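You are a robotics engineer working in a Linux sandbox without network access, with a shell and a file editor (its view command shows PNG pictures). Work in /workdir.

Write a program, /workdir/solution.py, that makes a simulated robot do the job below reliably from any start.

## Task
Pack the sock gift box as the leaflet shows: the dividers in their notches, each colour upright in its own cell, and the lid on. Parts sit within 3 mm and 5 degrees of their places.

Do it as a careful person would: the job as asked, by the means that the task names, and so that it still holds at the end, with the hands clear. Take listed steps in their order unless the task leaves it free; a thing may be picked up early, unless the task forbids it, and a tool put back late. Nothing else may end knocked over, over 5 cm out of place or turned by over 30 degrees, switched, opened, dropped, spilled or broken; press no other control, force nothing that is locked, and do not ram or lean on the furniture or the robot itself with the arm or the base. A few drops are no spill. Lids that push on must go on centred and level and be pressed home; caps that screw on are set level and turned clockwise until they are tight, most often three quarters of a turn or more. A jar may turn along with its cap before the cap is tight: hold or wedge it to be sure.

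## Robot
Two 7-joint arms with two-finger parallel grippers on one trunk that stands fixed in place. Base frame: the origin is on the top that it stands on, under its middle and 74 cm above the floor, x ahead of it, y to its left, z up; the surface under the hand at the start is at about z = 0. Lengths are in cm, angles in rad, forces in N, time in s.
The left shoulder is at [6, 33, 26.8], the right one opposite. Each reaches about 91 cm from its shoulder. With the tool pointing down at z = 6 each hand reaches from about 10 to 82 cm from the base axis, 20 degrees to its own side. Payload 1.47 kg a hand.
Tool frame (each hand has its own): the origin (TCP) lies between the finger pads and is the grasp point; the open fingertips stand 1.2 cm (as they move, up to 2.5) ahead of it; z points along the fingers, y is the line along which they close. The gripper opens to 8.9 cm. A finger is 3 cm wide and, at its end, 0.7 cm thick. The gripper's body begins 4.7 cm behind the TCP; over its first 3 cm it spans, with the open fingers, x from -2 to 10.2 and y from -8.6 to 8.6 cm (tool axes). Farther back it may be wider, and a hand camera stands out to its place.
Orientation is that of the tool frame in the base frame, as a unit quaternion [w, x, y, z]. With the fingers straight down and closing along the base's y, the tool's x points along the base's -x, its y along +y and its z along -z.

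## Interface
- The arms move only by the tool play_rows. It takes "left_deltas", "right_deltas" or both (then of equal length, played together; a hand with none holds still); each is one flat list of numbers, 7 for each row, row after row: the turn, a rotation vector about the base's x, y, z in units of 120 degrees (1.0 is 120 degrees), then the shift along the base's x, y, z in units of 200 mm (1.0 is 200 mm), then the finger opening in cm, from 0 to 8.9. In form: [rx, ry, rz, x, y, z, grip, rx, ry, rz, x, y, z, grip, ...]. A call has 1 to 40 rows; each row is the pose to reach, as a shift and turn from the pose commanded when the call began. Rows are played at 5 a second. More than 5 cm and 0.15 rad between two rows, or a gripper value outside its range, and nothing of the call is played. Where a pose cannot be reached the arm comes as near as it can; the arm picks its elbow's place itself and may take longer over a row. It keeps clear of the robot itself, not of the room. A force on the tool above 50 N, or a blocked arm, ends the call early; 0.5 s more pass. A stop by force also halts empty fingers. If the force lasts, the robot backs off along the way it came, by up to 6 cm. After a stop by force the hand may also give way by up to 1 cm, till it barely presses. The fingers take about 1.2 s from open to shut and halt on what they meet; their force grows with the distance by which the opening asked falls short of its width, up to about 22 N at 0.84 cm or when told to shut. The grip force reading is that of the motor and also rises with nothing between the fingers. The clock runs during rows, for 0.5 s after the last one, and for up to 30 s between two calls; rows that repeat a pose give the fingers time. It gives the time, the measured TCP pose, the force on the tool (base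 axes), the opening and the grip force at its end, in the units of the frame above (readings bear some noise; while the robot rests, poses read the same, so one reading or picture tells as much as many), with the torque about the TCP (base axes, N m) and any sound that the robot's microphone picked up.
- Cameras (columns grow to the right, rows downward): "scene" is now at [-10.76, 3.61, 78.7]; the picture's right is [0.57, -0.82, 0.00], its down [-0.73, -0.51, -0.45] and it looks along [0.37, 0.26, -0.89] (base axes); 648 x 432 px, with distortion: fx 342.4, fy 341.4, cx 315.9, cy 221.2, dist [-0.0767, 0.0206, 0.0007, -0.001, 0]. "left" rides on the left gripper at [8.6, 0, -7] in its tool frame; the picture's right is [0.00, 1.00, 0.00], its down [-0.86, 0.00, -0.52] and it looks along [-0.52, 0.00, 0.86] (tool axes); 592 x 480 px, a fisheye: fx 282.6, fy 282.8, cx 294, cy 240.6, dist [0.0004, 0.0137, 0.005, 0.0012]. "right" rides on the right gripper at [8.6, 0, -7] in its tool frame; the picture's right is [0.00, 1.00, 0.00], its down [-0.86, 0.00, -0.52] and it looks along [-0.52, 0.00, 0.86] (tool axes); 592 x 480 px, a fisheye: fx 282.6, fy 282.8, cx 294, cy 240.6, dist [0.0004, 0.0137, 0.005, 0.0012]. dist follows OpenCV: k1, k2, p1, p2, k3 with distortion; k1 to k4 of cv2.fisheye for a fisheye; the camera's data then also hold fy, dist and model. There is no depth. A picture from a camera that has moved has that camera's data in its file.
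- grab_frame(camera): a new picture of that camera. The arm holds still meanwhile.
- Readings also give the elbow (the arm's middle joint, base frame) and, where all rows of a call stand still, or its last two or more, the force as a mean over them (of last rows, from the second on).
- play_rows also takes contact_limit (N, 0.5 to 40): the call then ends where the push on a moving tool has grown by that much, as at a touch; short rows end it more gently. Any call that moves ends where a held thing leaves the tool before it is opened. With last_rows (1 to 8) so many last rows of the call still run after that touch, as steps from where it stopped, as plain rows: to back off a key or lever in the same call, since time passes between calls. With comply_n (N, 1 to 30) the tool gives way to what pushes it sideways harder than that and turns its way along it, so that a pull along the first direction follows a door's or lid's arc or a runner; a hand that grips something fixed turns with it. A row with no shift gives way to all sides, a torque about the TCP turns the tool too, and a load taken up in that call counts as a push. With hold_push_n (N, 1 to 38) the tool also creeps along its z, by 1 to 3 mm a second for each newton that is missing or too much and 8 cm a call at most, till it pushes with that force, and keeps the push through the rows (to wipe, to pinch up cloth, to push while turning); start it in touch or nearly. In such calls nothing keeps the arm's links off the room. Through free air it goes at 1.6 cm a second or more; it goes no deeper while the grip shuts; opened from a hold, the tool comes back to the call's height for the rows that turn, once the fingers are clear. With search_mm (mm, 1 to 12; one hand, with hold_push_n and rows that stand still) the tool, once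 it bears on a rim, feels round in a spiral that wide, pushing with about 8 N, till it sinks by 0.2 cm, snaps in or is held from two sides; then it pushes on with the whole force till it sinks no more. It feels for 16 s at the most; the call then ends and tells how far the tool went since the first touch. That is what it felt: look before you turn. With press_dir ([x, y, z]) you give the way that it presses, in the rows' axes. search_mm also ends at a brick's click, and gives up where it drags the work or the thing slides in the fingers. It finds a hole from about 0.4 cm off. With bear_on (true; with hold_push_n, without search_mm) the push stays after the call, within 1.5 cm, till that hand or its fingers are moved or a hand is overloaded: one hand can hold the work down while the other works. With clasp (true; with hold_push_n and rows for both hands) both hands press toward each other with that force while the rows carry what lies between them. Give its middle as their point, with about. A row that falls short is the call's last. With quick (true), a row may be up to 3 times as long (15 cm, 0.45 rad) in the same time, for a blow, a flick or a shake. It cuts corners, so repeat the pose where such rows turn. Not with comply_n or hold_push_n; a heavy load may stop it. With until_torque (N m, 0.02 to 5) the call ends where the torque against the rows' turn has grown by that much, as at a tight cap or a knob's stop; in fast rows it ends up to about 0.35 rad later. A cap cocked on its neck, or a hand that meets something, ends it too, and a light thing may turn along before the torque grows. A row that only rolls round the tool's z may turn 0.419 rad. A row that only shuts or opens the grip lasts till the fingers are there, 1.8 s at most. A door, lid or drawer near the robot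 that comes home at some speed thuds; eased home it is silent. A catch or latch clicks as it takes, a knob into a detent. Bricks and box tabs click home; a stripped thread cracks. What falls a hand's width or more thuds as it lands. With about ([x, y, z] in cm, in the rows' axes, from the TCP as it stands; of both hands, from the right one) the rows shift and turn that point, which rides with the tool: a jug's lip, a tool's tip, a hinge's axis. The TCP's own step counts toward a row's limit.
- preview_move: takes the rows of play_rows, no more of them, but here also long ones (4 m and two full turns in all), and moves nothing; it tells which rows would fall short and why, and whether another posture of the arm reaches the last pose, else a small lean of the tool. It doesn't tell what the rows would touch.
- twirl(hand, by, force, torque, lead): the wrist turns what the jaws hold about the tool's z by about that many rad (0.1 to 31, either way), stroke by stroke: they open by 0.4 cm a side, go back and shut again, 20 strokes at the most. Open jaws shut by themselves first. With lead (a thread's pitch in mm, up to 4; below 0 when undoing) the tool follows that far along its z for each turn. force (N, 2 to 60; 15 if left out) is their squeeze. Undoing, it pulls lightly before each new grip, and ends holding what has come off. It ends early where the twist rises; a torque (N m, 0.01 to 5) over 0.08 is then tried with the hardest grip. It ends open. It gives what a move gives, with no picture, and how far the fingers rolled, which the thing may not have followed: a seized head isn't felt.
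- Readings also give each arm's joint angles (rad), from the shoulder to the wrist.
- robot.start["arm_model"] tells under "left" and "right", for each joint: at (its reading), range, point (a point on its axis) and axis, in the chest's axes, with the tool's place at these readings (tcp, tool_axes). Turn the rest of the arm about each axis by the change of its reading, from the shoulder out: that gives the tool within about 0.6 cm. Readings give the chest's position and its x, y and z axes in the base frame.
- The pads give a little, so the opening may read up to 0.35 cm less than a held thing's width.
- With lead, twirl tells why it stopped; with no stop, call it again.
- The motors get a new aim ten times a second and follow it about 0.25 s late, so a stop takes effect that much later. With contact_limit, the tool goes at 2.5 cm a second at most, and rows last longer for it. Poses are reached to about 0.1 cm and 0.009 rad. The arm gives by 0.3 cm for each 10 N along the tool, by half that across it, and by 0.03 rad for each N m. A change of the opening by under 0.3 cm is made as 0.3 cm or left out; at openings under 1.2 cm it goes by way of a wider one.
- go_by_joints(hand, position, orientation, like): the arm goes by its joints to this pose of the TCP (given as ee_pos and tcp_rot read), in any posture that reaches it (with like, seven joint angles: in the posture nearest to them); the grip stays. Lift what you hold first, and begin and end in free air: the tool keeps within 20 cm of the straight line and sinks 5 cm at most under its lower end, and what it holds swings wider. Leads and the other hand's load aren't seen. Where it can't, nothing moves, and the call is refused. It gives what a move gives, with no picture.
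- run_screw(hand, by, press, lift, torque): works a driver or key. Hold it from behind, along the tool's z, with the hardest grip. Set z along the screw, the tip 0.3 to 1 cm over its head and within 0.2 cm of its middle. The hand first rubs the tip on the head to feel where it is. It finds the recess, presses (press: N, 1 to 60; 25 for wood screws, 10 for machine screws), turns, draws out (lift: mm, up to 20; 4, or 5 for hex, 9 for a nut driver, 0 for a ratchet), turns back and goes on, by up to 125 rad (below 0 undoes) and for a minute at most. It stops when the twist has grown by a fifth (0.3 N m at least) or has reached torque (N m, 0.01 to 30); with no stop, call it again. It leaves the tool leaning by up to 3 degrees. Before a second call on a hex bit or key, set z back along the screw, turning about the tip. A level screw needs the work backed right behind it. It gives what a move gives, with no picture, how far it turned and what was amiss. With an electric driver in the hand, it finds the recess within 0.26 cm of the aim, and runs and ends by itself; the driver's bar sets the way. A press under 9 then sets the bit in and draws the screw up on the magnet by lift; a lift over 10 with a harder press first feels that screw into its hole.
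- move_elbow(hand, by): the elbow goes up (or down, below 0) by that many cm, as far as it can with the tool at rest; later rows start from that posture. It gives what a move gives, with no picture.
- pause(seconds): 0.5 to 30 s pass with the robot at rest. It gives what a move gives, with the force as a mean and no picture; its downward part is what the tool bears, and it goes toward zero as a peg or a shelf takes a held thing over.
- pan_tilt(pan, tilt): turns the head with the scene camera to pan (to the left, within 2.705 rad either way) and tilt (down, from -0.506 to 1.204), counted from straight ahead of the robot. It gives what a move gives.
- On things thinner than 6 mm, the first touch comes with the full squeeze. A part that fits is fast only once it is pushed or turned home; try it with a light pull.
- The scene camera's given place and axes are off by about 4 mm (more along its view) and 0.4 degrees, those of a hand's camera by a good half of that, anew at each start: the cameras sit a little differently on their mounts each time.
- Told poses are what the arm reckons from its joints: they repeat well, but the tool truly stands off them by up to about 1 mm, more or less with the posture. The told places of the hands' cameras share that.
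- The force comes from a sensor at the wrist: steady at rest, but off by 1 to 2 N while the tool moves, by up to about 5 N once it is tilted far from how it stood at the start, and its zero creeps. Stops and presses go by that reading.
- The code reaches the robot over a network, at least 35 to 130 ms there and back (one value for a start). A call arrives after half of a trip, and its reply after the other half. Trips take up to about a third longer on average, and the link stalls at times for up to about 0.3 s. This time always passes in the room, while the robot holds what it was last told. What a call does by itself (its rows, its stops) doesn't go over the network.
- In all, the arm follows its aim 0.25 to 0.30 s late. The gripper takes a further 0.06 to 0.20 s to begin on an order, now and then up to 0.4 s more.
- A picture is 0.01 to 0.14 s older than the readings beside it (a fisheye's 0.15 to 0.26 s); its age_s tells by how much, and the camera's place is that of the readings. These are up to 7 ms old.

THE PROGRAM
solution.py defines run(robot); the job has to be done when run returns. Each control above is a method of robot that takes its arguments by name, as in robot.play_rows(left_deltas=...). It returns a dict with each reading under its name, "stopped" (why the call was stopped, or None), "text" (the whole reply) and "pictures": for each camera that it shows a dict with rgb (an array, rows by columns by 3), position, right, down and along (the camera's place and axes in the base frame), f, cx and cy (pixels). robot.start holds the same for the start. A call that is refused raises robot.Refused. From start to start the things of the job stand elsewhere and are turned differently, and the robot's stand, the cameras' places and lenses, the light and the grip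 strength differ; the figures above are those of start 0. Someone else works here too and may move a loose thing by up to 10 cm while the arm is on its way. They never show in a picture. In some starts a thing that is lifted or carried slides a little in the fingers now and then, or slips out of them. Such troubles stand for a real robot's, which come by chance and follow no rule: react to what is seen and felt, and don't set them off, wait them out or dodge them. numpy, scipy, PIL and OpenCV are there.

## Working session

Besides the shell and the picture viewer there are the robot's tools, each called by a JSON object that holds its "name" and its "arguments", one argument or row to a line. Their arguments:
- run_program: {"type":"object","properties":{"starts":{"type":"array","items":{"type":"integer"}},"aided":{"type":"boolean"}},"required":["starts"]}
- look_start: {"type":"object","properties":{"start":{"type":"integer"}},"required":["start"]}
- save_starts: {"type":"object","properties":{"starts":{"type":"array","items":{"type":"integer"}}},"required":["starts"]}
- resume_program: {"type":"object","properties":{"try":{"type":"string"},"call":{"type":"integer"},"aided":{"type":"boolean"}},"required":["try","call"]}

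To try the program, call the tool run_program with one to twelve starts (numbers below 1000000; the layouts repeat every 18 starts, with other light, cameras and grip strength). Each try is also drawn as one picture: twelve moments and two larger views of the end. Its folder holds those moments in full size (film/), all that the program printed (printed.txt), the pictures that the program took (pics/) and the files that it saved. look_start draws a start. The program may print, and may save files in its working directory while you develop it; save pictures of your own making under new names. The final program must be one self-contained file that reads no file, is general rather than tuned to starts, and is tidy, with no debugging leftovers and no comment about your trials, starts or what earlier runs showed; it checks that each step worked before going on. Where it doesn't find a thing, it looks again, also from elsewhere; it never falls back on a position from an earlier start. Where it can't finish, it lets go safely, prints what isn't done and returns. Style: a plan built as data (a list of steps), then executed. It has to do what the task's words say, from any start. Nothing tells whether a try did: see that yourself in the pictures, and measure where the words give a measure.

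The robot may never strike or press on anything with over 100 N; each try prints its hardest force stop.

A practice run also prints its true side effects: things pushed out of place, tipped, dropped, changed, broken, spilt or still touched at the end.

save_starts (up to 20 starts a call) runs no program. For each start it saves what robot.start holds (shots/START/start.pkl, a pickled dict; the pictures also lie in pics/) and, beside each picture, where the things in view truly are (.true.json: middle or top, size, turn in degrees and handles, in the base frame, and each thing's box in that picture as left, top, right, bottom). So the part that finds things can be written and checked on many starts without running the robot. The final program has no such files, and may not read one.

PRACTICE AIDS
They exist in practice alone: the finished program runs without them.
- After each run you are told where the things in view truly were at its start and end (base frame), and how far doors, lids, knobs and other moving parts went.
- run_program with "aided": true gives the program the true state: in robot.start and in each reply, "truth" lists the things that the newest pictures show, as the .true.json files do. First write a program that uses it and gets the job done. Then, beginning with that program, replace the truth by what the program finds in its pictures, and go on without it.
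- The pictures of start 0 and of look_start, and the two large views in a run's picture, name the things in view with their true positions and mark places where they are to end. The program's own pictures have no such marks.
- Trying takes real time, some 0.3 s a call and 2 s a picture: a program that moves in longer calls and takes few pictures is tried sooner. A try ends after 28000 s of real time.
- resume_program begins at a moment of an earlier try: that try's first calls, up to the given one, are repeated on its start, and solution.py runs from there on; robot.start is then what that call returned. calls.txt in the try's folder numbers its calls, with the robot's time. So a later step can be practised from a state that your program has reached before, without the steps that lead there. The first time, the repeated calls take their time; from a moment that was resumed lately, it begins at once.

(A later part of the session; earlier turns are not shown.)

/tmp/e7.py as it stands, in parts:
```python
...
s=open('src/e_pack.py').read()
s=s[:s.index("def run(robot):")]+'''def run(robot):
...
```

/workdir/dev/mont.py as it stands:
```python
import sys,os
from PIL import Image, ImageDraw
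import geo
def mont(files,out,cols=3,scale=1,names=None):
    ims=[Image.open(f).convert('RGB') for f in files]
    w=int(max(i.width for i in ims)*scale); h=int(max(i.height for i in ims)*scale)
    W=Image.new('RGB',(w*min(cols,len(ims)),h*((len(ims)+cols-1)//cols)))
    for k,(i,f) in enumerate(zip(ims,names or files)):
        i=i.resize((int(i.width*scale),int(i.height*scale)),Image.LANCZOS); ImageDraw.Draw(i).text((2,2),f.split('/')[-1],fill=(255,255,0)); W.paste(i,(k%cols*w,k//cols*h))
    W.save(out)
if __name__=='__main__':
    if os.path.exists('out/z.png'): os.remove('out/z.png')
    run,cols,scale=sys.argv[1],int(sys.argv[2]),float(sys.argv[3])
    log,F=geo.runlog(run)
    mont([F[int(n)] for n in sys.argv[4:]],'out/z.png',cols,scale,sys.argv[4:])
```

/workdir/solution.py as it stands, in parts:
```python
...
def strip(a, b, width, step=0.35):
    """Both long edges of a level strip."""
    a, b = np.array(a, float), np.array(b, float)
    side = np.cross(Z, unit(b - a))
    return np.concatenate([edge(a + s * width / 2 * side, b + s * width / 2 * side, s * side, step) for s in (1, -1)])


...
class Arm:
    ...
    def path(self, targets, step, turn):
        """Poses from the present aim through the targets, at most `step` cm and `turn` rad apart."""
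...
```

```bash
cd /workdir && sed -n 700,955p solution.py
```

```text
        """The other dividers' top edges do not speak for it, and nothing of them speaks against it."""
        card = self.card(view)
        tops, bodies = np.zeros((2, *card.shape), np.uint8)
        for T, (half, _, _, height) in others:
            if height == self.HEIGHT:
                top, foot = (np.int32(view.project(place(T, lattice(np.linspace(-half, half, 9), [0], [z]))).round()) for z in (height, 0))
                cv2.polylines(tops, [top], False, 1, 9)
                cv2.fillPoly(bodies, [np.vstack([top, foot[::-1]])], 1)
        return np.where(tops, cv2.morphologyEx(card, cv2.MORPH_OPEN, np.ones((9, 9))), card), np.where(tops | bodies, 0, card)

    def settled(self, views, middle):
        """Its pose from that of its middle. If its face is in shade, it stands upright; if it lies, its slots tell which edge is the top."""
        def slots(T):
            points = lattice((-PITCH, 0, PITCH), [0], (2.6, 3, 3.4)) if self.length > 3 * PITCH else lattice([0], [0], (0.4, 0.8, 1.2))
            return min(np.mean([view.at(view.rgb[..., 2], place(T, points + x * X)) for view in views]) for x in np.arange(-0.4, 0.5, 0.1))

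        both = [backed(middle @ pose(turn=(roll, 0, 0)), self.HEIGHT / 2) for roll in (0, np.pi)]
        face_on = [unit(place(inverse(middle), view.position()))[1] ** 2 for view in views]
        lit = np.average([view.at(self.card(view), place(middle, self.inside[1])).mean() for view in views], weights=face_on) > 0.6
        leans = lit and tilt_of(min(both, key=tilt_of)) > 0.25
        guess = min(both, key=slots if lit and lies(min(both, key=tilt_of)) else tilt_of)
        if not leans:
            guess = self.rolled(guess, -np.arctan(guess[2, 1] / guess[2, 2]), self.HEIGHT)
        spread = [0.5, 0.5, 0.5, 0.1 * leans, 0.1, 0.1]
        found, support = max((align(self.edges, views, guess, backed(guess, -self.HEIGHT), spread, reach=reach) for reach in (3, 9)),
                             key=lambda result: result[1])
        found = found if support > 0.5 else guess
        return self.rolled(found, np.arctan(found[2, 2] / found[2, 1]), self.HEIGHT / 2) if abs(found[2, 2]) < 0.17 else found

    @staticmethod
    def rolled(T, angle, height):
        """The pose turned round its length, at that height."""
        return backed(backed(T, -height) @ pose(turn=(angle, 0, 0)), height)

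    def edges(self, view, T):
        """The top edge without the long one's notches, and the edges that bound it in this view."""
        eye, h, half = place(inverse(T), view.position()), self.HEIGHT, self.length / 2
        side = 0.15 * np.sign(eye[1])
        outline = [self.top]
        if abs(eye[1]) > 3:
            outline.append(edge([-half, side, 0], [half, side, 0], -Z, 0.25))
        for s in (1, -1):
            y, z = (-side, 0) if s * eye[0] > half else (side, h)
            outline.append(edge([s * half, -0.08, z], [s * half, 0.08, z], s * X, 0.019))
            if abs(eye[1]) > 3:
                outline.append(edge([s * half, y, 0.2], [s * half, y, h - 0.3], s * X, 0.25))
        return np.concatenate(outline), 2 * (view.rgb[..., 2] / 2) ** 1.75

    def refine(self, view, guess, least=0.3):
        """Its pose near the guess, at that height and tilt, or None."""
        def top(view, T):
            outline, field = self.edges(view, T)
            return outline[(outline[:, 0, 2] == self.HEIGHT) | (np.abs(outline[:, 0, 1]) < 0.1)], view.rgb[..., 1]

        starts = lattice((0, 0.9, -0.9), *[[0]] * 4, (0, 0.06, -0.06))
        found, support = align(top, [view], guess, guess, [1, 0.5, 0, 0, 0, 0.05], starts)
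        return found if support > least else None

    def seated(self, views, seat):
        """The notches hide its ends, so only its top is measured."""
        found, support = align(lambda view, T: (self.top, view.rgb[..., 2]), views, seat, seat, [0, 0.1, 0.3, 0, 0.05, 0.01], SLIDES[:3])
        return found if support > 0.4 else None

    def find(self, view, free):
        """A divider of this length that stands in the rack."""
        def pattern(u, v):
            on, beside = np.exp(-(v / 0.3) ** 2), np.abs(np.abs(v) - 1.2) < 0.25
            along, beyond = np.abs(u) < self.length / 2, np.abs(np.abs(u) - self.length / 2 - 1.7) < 1.3
            return [share(on * along) - 0.7 * share(beside & along) - 0.9 * share(on * beyond)]

        lines = thin_lines(view, view.rgb[..., 2], self.RACK_FLOOR + self.HEIGHT, 0.33)
        guess, score = search([lines], free, pattern, self.length / 2 + 3.2, 0.33, np.radians(np.arange(-180, 0, 50 / self.length)))
        return self.refine(view, raised(guess, self.RACK_FLOOR), 0.55) if score > 0.35 else None


class Roll(Part):
    """A sock roll. It is told by its colour and measured by the spiral on its top."""

    RADIUS, HEIGHT = 2.4, 6.2
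    TOP = np.array([p for p in level_grid(HEIGHT, 0.16, (0, 0), (2, 2)).reshape(-1, 3) if np.hypot(p[0], p[1]) < 1.75])
    SPIRAL = np.exp(1j * (2 * np.pi * np.hypot(TOP[:, 0], TOP[:, 1]) / 0.59 - np.arctan2(TOP[:, 1], TOP[:, 0])))
    shape, width, opening, release, approach, pushes = (0, 0, RADIUS, HEIGHT), 4.8, 7.2, 5.7, 7.0, (5,)
    nudges = [(0.3, 0), (-0.3, 0), (0, 0.3), (0, -0.3)]
    turns, contrast = [flat(0, 0, 0, angle) for angle in np.radians(np.arange(0, 360, 15))], 0.56
    grips = [(0, tool_down(0, 0, 6.5, 0, lean)) for lean in LEANS]
    relay_grips = [(cost, tool_down(-0.7 * np.sin(lean), 0, z, 0, lean))
                   for z, cost in ((5, 0), (6.7, 1)) for lean in (0, 0.35, -0.35, 0.7, -0.7, -1)]
    lying_grips = [(0, tool_down(-0.7, 0, 2, 0, np.pi / 2))]
    righting_grips = [(0, backed(tool_down(0, 0, z, 0, -lean), 1.2)) for z, lean in lattice((3.3, 4.3), (0.95, 1.1, 1.25))]
    aside_grips = [(z - 3.1 + 2 * (back - 0.7), backed(tool_down(0, 0, z, 0, side * lean), back))
                   for z, back, lean, side in lattice((3.1, 4.4), (0.7, 1.5), (0.8, 1.2, np.pi / 2), (1, -1))]
    end_grip = tool_down(0, 0, 6.5)
    OVER = pose((0, 0, HEIGHT), (0, np.pi, 0))
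    core = lattice([0], [0], (-2, 0, 2))
    END = np.vstack([arc(2, 3.1, 0, 309), arc(2, 3.1, 26, 335), arc(1.1, 3.1, 0, 309)])
    SIDE = np.vstack([arc(2.35, z, -62, 62) for z in (2.7, 2, 1.3, -1.4, -2.05, -2.7)])
    BAND = np.vstack([arc(2.5, z, -50, 50) for z in (-0.55, 0.45)])
    AROUND = np.vstack([arc(2.8, 3.3, 90, 270), arc(2.8, -3.3, -90, 90), lattice([0], (2.8, -2.8), (-2.5, -1.5, 1.5, 2.5))])
    inside = [np.vstack([END, SIDE])]

    def __init__(self, colour, seat):
        super().__init__(f"{colour} roll", seat)
        self.colour, self.top_relief, self.ends_seen = colour, None, []

    def fallen(self, T):
        return tilt_of(T) > 0.1 or T[2, 3] > 1

    def passed_on(self, T):
        return lies(T) and not on_head(T)

    def covers(self, T):
        return [(T, self.shape)]

    def lying(self, middle, heading, tilt=np.pi / 2):
        height = self.RADIUS * np.sin(tilt) + self.HEIGHT / 2 * abs(np.cos(tilt))
        return flat(*middle, height, heading) @ backed(pose(turn=(0, tilt, 0)), self.HEIGHT / 2)

    def showing(self, view, others):
        """Where its cloth shows, which pales when seen aslant, and where paper does."""
        return np.maximum(view.like(self.colour), view.like(self.colour, 0.68)), view.like("paper")

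    def contrast_in(self, view, images, poses):
        """Its end and its side count as much as they face the eye, and less is asked of them when they hardly do."""
        poses = self.facing(poses, view.position())
        x, y, z = np.einsum("nij,ni->jn", poses[:, :3, :3], view.position() - poses[:, :3, 3])
        poses = poses @ changed(np.eye(4), np.eye(4), np.outer(np.arctan2(y, x), [0, 0, 0, 0, 0, 1]))
        cloth, paper = (lambda points, image=image: view.at(image, place_all(poses, points)).mean(1) for image in images)
        end_on, side_on = np.sin(np.arctan2(np.maximum(z - 3.1, 0), np.hypot(x, y))), np.cos(np.arctan2(z, np.hypot(x, y)))
        end, side = (cloth(points) - np.clip(0.7 * on - 0.25, 0, 0.35) for points, on in ((self.END, end_on), (self.SIDE, side_on)))
        band = 0.9 * (paper(self.BAND) - 0.3) - 0.8 * cloth(self.BAND)
        return 1.55 * end_on * end + side_on * (1.75 * side + band) - cloth(self.AROUND)

    def intrusion(self, poses, others):
        lowest = poses[:, 2, 3] - 3.1 * np.abs(poses[:, 2, 2]) - 2.2 * np.hypot(poses[:, 0, 2], poses[:, 1, 2])
        room = clearance(place_all(poses, 0.4 * self.core), others).min(1) - 2.2
        return -0.3 * (np.minimum(room, 0) + np.minimum(lowest, 0))

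    def settled(self, views, middle):
        """Its pose from that of its middle, with its y level. If it stands and shows no spiral, it stands on its head.
        If it lies, its underside is taken to be the end `near` which that was last known to be."""
        axis = middle[:3, 2] * np.sign(middle[2, 2])
        heading = np.arctan2(axis[1], axis[0])
        found = flat(*middle[:3, 3], heading) @ backed(pose(turn=(0, np.arccos(min(axis[2], 1)), 0)), self.HEIGHT / 2)
        if tilt_of(found) < 0.2 and all(self.spiral(view, found)[1] < 0.45 for view in views):
            return found @ self.OVER
        if middle[2, 3] > 2.8 or tilt_of(found) < 1.2:
            return found
        turned = self.near is not None and (self.near - middle[:3, 3]) @ axis > 0
        return self.lying(middle[:2, 3], heading + np.pi * turned)

    def spiral(self, view, guess):
        """The pose near the guess at which its top looks most like the spiral, and how much, from 0 to 1."""
        def match(poses):
            seen = view.at(view.relief, place_all(poses, self.TOP))
            seen -= seen.mean(1, keepdims=True)
            return np.abs(seen @ self.SPIRAL) / np.sqrt(len(self.SPIRAL) / 2 * (seen ** 2 + 1e-5).sum(1))

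        return sweep(match, guess, guess, (2.4, 2.4, 0, 0, 0, 0), (0.12, 0.12, 1, 1, 1, 1))

    def refine(self, view, guess):
        """Its pose near the guess, at that height and tilt, or None."""
        found, score = self.spiral(view, guess)
        tone = np.median(view.at(view.tone, place(found, self.TOP)), 0)
        colour = nearest_colour(tone)
        return found if score > 0.5 and colour == self.colour else None

    def find(self, view, free):
        """Where its colour shows as a disc."""
        def pattern(u, v):
            return [share(np.hypot(u, v) < 2.1) - share(np.abs(np.hypot(u, v) - 3.3) < 0.5)]

        guess, score = search([view.from_above(view.like(self.colour), self.HEIGHT, 0.25)], free, pattern, 4, 0.25, [0])
        if score < 0.3:
            return None
        return self.refine(view, guess) if view.on_hand else guess

    def at_grip(self, view, guess):
        """Of a lying one, the camera sees one end. Its top is the end that has looked most like the spiral; an unseen end counts as middling."""
        if lies(guess):
            both = guess, guess @ self.OVER
            facing = max(both, key=lambda T: T[:3, 2] @ (view.position() - T[:3, 3]))
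            self.ends_seen.append((facing, self.spiral(view, facing)[1]))
            return max(both, key=lambda T: max((score for seen, score in self.ends_seen if apart(seen, T)[0] < 1.5), default=0.39))
        found = self.refine(view, guess)
        self.top_relief = None if found is None else view.at(view.relief, place(found, self.TOP))
        return found

    def in_hand(self, views, guess, tool):
        """Matches its top with the picture from before it was taken, and its side with where the paper band runs."""
        view, eye = views[0], place(inverse(guess), views[0].position())
        bearing = np.degrees(np.arctan2(eye[1], eye[0]))
        side = np.vstack([arc(self.RADIUS, 3.02 + z, bearing - 34, bearing + 34) for z in np.linspace(-1.6, 1.6, 27)])
        paper = np.clip(0.5 + (0.85 - np.abs(side[:, 2] - 3.02)) / 0.3, 0, 1)

        def match(poses):
            return (likeness(view.at(view.relief, place_all(poses, self.TOP))[..., None], self.top_relief) +
                    likeness(detrend(view.at(view.tone, place_all(poses, side))[..., :2], axis=1), paper)) / 2

        sight = pose(place(guess, self.HEIGHT * Z))
        across = unit(np.cross(tool[:3, 1], sight[:3, 3] - view.position()))
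        sight[:3, :3] = np.column_stack([across, tool[:3, 1], np.cross(across, tool[:3, 1])])
        found, score = sweep(match, guess, sight, (1.2, 0, 1.05, 0, 0.24, 0), (0.1, 1, 0.15, 1, 0.03, 1))
        return found if score > 0.55 else None


class Lid(Part):
    """The clear lid. It is measured by its ribbon and held by its bow."""

    TOP, colour = 4.4, "ribbon"
    shape, width, opening, release, approach, pushes = (12.2, 6.4, 0, TOP), 4.0, 7.0, 6.5, 4.4, (4, 10)
    nudges = [(0.2, 0), (-0.2, 0), (0, 0.2), (0, -0.2)]
    grips = [(3 * abs(turn), tool_down(0, 0, 6.9, np.pi / 2 + turn)) for turn in (0, 0.6, -0.6, 1.2, -1.2)]
    core = lattice((-10, 10), (-5, 5), [0])
    inside = [np.vstack([lattice((-11.6, -9, -6, -3.5, 3.5, 6, 9, 11.6), (-0.3, 0.3), [0]), lattice((-0.3, 0.3), (-5.8, -3.5, 3.5, 5.8), [0])])]
    outside = [np.vstack([lattice((-11.6, -8, -4, 4, 8, 11.6), (-1, 1), [0]), lattice((-1, 1), (-5.8, -4, 4, 5.8), [0])])]

    def covers(self, T):
        return [(T, (12.3, 0.7, 0, self.TOP)), (T, (0.7, 6.5, 0, self.TOP)), (raised(T, self.TOP), (0, 0, 2.2, 3))]

    def settled(self, views, middle):
        """Its pose from that of its ribbon's crossing."""
        guess = backed(min((middle @ pose(turn=(roll, 0, 0)) for roll in (0, np.pi)), key=tilt_of), self.TOP)
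        found, support = align(self.edges, views, guess, guess, [0.5, 0.5, 0.5, 0.1, 0.1, 0.1])
        return found if support > 0.45 else None

    def edges(self, view, T):
        z = self.TOP
        outline = [piece for s in (1, -1) for piece in (
            strip([s * 3.2, 0, z], [s * 11.8, 0, z], 1.2), edge([s * 12.25, -0.45, z], [s * 12.25, 0.45, z], s * X, 0.08),
            strip([0, s * 2.8, z], [0, s * 6.1, z], 1.2, 0.2), edge([-0.45, s * 6.45, z], [0.45, s * 6.45, z], s * Y, 0.08))]
        return np.concatenate(outline), view.rgb[..., 1] - view.rgb[..., 2]

    def refine(self, view, guess):
        """Its pose near the guess, at that height and tilt, or None."""
        found, support = align(self.edges, [view], guess, guess, [1, 1, 0.03, 0, 0, 0.1], lattice(*[(0, 0.9, -0.9)] * 2, *[[0]] * 4))
        return found if support > 0.45 else None

    def find(self, view, free):
        def pattern(u, v):
            d = np.minimum(off_rectangle(u, v, 12, 0), off_rectangle(u, v, 0, 6.2))
            away = np.hypot(u, v) > 3.5
            return [0.8 * share(d < 0.55) + 0.2 * share(np.hypot(u, v) < 1.8) - share(away & (np.abs(d - 1.5) < 0.4))]

        gold = view.from_above(view.like(self.colour), self.TOP, 0.4)
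        guess, score = search([gold], free, pattern, 14.5, 0.4, np.radians(np.arange(-180, 0, 3)))
        return self.refine(view, guess) if score > 0.3 else None


# ------------------------------------------------------------------ the arms


class Trouble(Exception):
    """Something did not go as planned; the step looks afresh and tries again."""


class Arm:
```

```bash
cd /workdir && cat > /tmp/ends.txt <<'E'
157|24.5,27.9,-86|24.6,27.9,94|24.6,27.9,-176;24.1,33.7,-176;24.9,22.2,-176|26.8,36.7;27.2,31.0;27.6,25.1;28.0,19.3;21.1,36.3;21.4,30.5;21.9,24.8;22.2,19.0|24.5,27.9,-87
158|26.2,29.6,-88|26.2,29.6,92|26.1,35.4,-178;26.2,29.6,-178;26.4,23.7,-178|28.9,38.4;29.1,32.6;29.3,26.7;29.5,20.9;23.0,38.2;23.2,32.3;23.4,26.7;23.6,20.9|26.2,29.5,-88
159|23.2,19.1,-87|23.2,19.1,-87|23.0,24.9,-177;23.1,19.1,-177;23.5,13.2,-177|25.6,28.0;25.9,22.1;26.2,16.3;26.4,10.5;19.9,27.7;20.1,21.8;20.4,16.0;20.7,10.3|23.2,19.0,-87
160|22.9,19.7,-92|23.0,19.7,-92|23.2,25.5,178;22.9,19.7,178;22.8,13.9,178|26.1,28.3;26.0,22.5;25.7,16.7;25.5,10.9;20.4,28.5;20.2,22.7;19.9,16.9;19.7,11.1|23.0,19.6,-92
161|26.2,18.6,-89|26.2,18.6,-89|26.0,24.4,-179;26.3,12.8,-179;26.2,18.6,-179|28.9,27.4;29.0,21.6;29.1,15.8;29.3,10.0;23.0,27.2;23.3,21.4;23.3,15.6;23.5,9.9|26.2,18.6,-89
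162|23.8,29.7,-92|23.8,29.8,-92|24.0,35.5,178;23.8,29.8,178;23.6,23.9,178|27.0,38.3;26.8,32.6;26.6,26.8;26.3,21.0;21.3,38.5;21.0,32.8;20.8,27.1;20.6,21.2|23.8,29.7,-92
163|25.8,32.1,-90|25.8,32.1,-90|25.9,37.9,180;25.9,32.1,-180;25.9,26.3,-180|28.7,40.9;28.7,34.9;28.7,29.2;28.7,23.4;22.9,40.8;23.0,35.0;22.9,29.2;22.9,23.5|25.9,32.0,-90
164|23.8,27.3,-78|23.8,27.3,-78|22.7,33.0,-168;23.9,27.2,-168;25.0,21.6,12|25.0,36.4;26.1,30.7;27.3,25.0;28.4,19.4;19.1,35.2;20.3,29.6;21.6,23.9;22.8,18.2|23.9,27.3,-78
165|22.3,16.2,-95|22.3,16.2,-95|22.9,22.0,175;21.8,10.5,175;22.3,16.2,175|26.0,24.7;25.5,18.9;25.0,13.1;24.6,7.3;20.2,25.1;19.7,19.3;19.2,13.6;18.8,7.8|22.3,16.2,-95
166|24.6,19.6,-90|24.6,19.6,-90|24.6,13.8,180;24.6,25.4,180;24.6,19.6,180|27.5,28.2;27.5,22.5;27.5,16.7;27.4,10.9;21.8,28.2;21.7,22.5;21.6,16.7;21.7,11.0|24.6,19.5,-91
167|25.9,31.8,-91|25.9,31.8,-91|26.0,37.6,178;25.8,26.0,179;25.9,31.7,-2|29.0,40.4;28.8,34.6;28.8,28.8;28.6,23.0;23.2,40.5;23.1,34.8;22.9,29.0;22.8,23.1|26.0,31.8,-91
168|24.4,20.5,-80|24.4,20.5,100|23.5,26.2,-170;24.4,20.5,-170;25.4,14.8,-170|25.8,29.6;26.7,23.9;27.8,18.1;28.7,12.4;20.1,28.6;21.0,22.9;22.0,17.3;22.9,11.5|24.4,20.4,-80
E
python - <<'E'
import numpy as np
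P=lambda s:[np.array(list(map(float,t.split(',')))) for t in s.split(';')]
for l in open('/tmp/ends.txt'):
    n,b,lo,sh,ro,lid=l.strip().split('|'); b=P(b)[0]; a=np.radians(b[2]); R=np.array([[np.cos(a),-np.sin(a)],[np.sin(a),np.cos(a)]])
    loc=lambda p:(p[:2]-b[:2])@R
    w=lambda d:abs((d+90)%180-90)
    d=[np.linalg.norm(loc(P(lo)[0]))]+[np.linalg.norm(loc(p)-[x,0]) for p,x in zip(sorted(P(sh),key=lambda p:loc(p)[0]),(-5.8,0,5.8))]
    r=[np.linalg.norm(loc(p)-[(k%4-1.5)*5.8,(0.5-k//4)*5.8]) for k,p in enumerate(P(ro))]
    an=[w(P(lo)[0][2]-b[2]),w(P(lid)[0][2]-b[2])]+[w(p[2]-b[2]-90) for p in P(sh)]
    print(n,'div %.1f mm rolls %.1f mm lid %.1f mm angle %d'%(10*max(d),10*max(r),10*np.linalg.norm(loc(P(lid)[0])),max(an)))
E
python - <<'E'
import glob,os,sys
sys.path.insert(0,'dev')
from mont import mont
fs,ls=[],[]
for d in sorted(glob.glob('runs/057_*')):
    calls=[l.split() for l in open(d+'/calls.txt')]
    pics=sorted(glob.glob(d+'/pics/*.png'))[3:]
    k=0
    for i,c in enumerate(calls):
        if c[-1]=='grab_frame': k+=1
        if c[-1]=='pause':
            print(d,c,'after',calls[i-1][-1], os.path.basename(pics[k-1]))
            fs+=pics[k-2:k+3]; ls+=[d[-3:]+':'+os.path.basename(p)[:3] for p in pics[k-2:k+3]]
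mont(fs,'out/z3.png',5,0.5,ls)
E
cmp solution.py final_v3.py && cmp solution.py runs/057_start168/solution.py && echo same
```

```text
157 div 1.0 mm rolls 1.3 mm lid 0.0 mm angle 1
158 div 1.0 mm rolls 1.4 mm lid 1.0 mm angle 0
159 div 1.1 mm rolls 1.6 mm lid 1.0 mm angle 0
160 div 1.0 mm rolls 1.0 mm lid 1.4 mm angle 0
161 div 1.0 mm rolls 1.6 mm lid 0.0 mm angle 0
162 div 1.0 mm rolls 2.0 mm lid 0.0 mm angle 0
163 div 1.0 mm rolls 1.0 mm lid 1.4 mm angle 0
164 div 1.4 mm rolls 1.7 mm lid 1.0 mm angle 0
165 div 1.0 mm rolls 1.7 mm lid 0.0 mm angle 0
166 div 0.0 mm rolls 1.4 mm lid 1.0 mm angle 1
167 div 1.0 mm rolls 0.7 mm lid 1.0 mm angle 1
168 div 1.1 mm rolls 1.7 mm lid 1.0 mm angle 0
runs/057_start160 ['159', '333.6', 's', 'pause'] after grab_frame 190_right.png
runs/057_start162 ['301', '636.8', 's', 'pause'] after play_rows 337_right.png
runs/057_start164 ['291', '611.9', 's', 'pause'] after play_rows 326_right.png
runs/057_start164 ['317', '671.0', 's', 'pause'] after grab_frame 356_right.png
runs/057_start164 ['416', '886.5', 's', 'pause'] after play_rows 457_left.png
runs/057_start165 ['252', '524.3', 's', 'pause'] after grab_frame 288_right.png
runs/057_start167 ['363', '694.8', 's', 'pause'] after grab_frame 403_right.png
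same
```

View /workdir/out/z3.png

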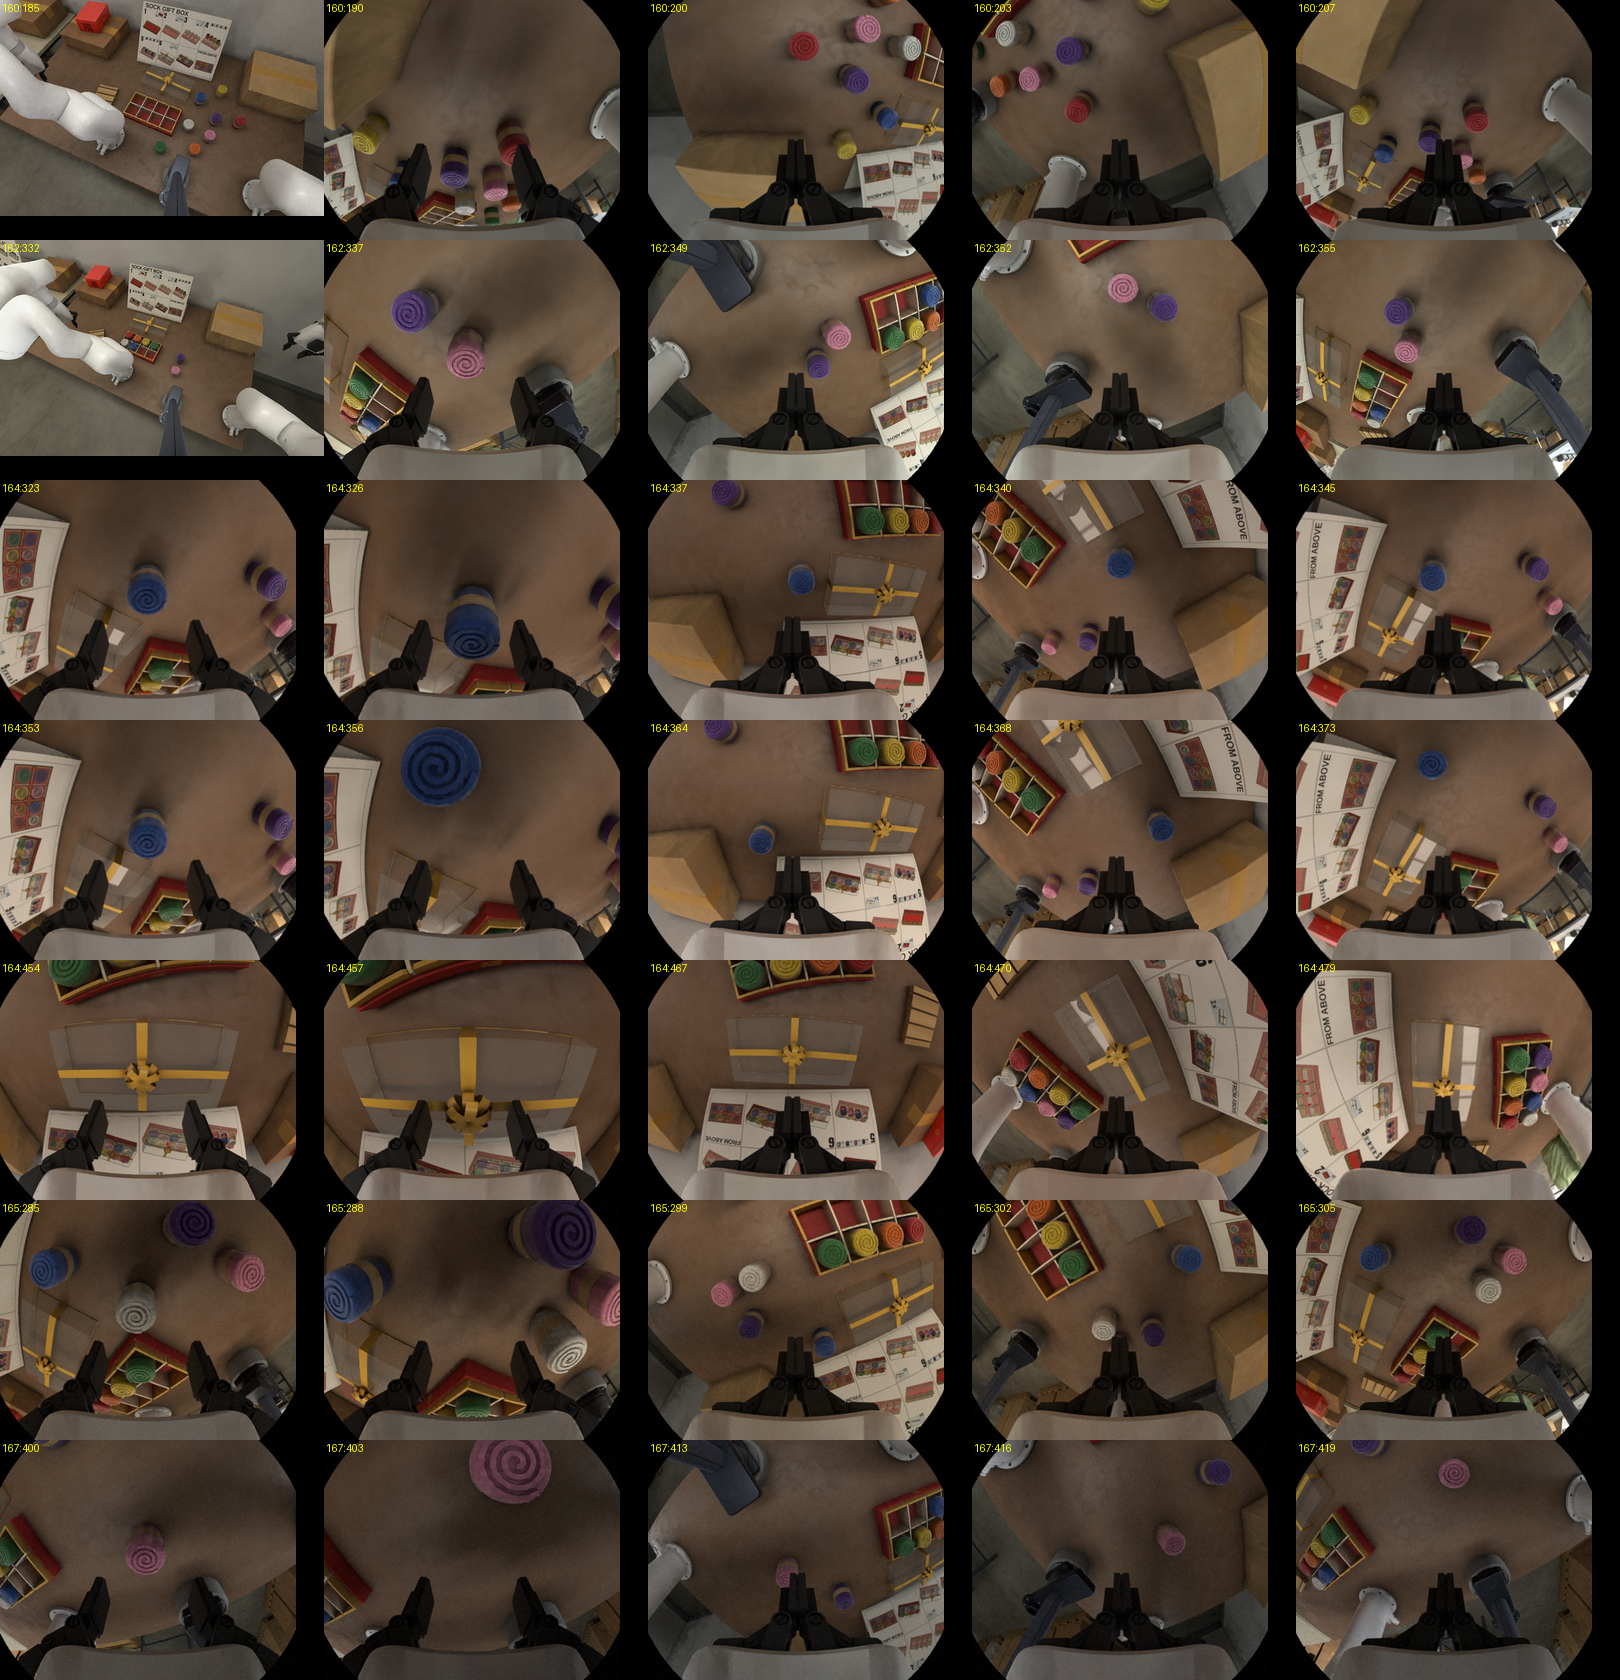

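```bash
cd /workdir && echo 162; sed -n 292,303p runs/057_start162/calls.txt | tr '\n' ';'; echo; echo 164; sed -n 283,293p runs/057_start164/calls.txt | tr '\n' ';'; echo; sed -n 408,418p runs/057_start164/calls.txt | tr '\n' ';'; echo; echo "normal pick"; sed -n 314,325p runs/056_start145/calls.txt | tr '\n' ';'; echo; grep -n -i -E "trial|start [0-9]|run [0-9]|debug|open\(|pickle|truth" solution.py
```

```text
162
292 619.9 s play_rows;293 620.0 s grab_frame;294 621.6 s preview_move;295 621.8 s preview_move;296 627.2 s play_rows;297 630.0 s play_rows;298 630.1 s grab_frame;299 632.9 s play_rows;300 634.8 s play_rows;301 636.8 s pause;302 638.5 s play_rows;303 639.7 s play_rows;
164
283 596.9 s play_rows;284 599.8 s play_rows;285 599.9 s grab_frame;286 602.6 s play_rows;287 604.9 s play_rows;288 605.0 s grab_frame;289 607.1 s play_rows;290 609.8 s play_rows;291 611.9 s pause;292 613.1 s play_rows;293 614.4 s play_rows;
408 871.3 s play_rows;409 874.2 s play_rows;410 874.3 s grab_frame;411 877.1 s play_rows;412 879.4 s play_rows;413 879.5 s grab_frame;414 881.6 s play_rows;415 884.4 s play_rows;416 886.5 s pause;417 887.7 s play_rows;418 889.4 s play_rows;
normal pick
314 582.4 s preview_move;315 589.2 s play_rows;316 592.2 s play_rows;317 592.3 s grab_frame;318 595.0 s play_rows;319 597.2 s play_rows;320 597.3 s grab_frame;321 599.2 s play_rows;322 602.0 s play_rows;323 604.7 s play_rows;324 606.3 s play_rows;325 606.4 s grab_frame;
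```

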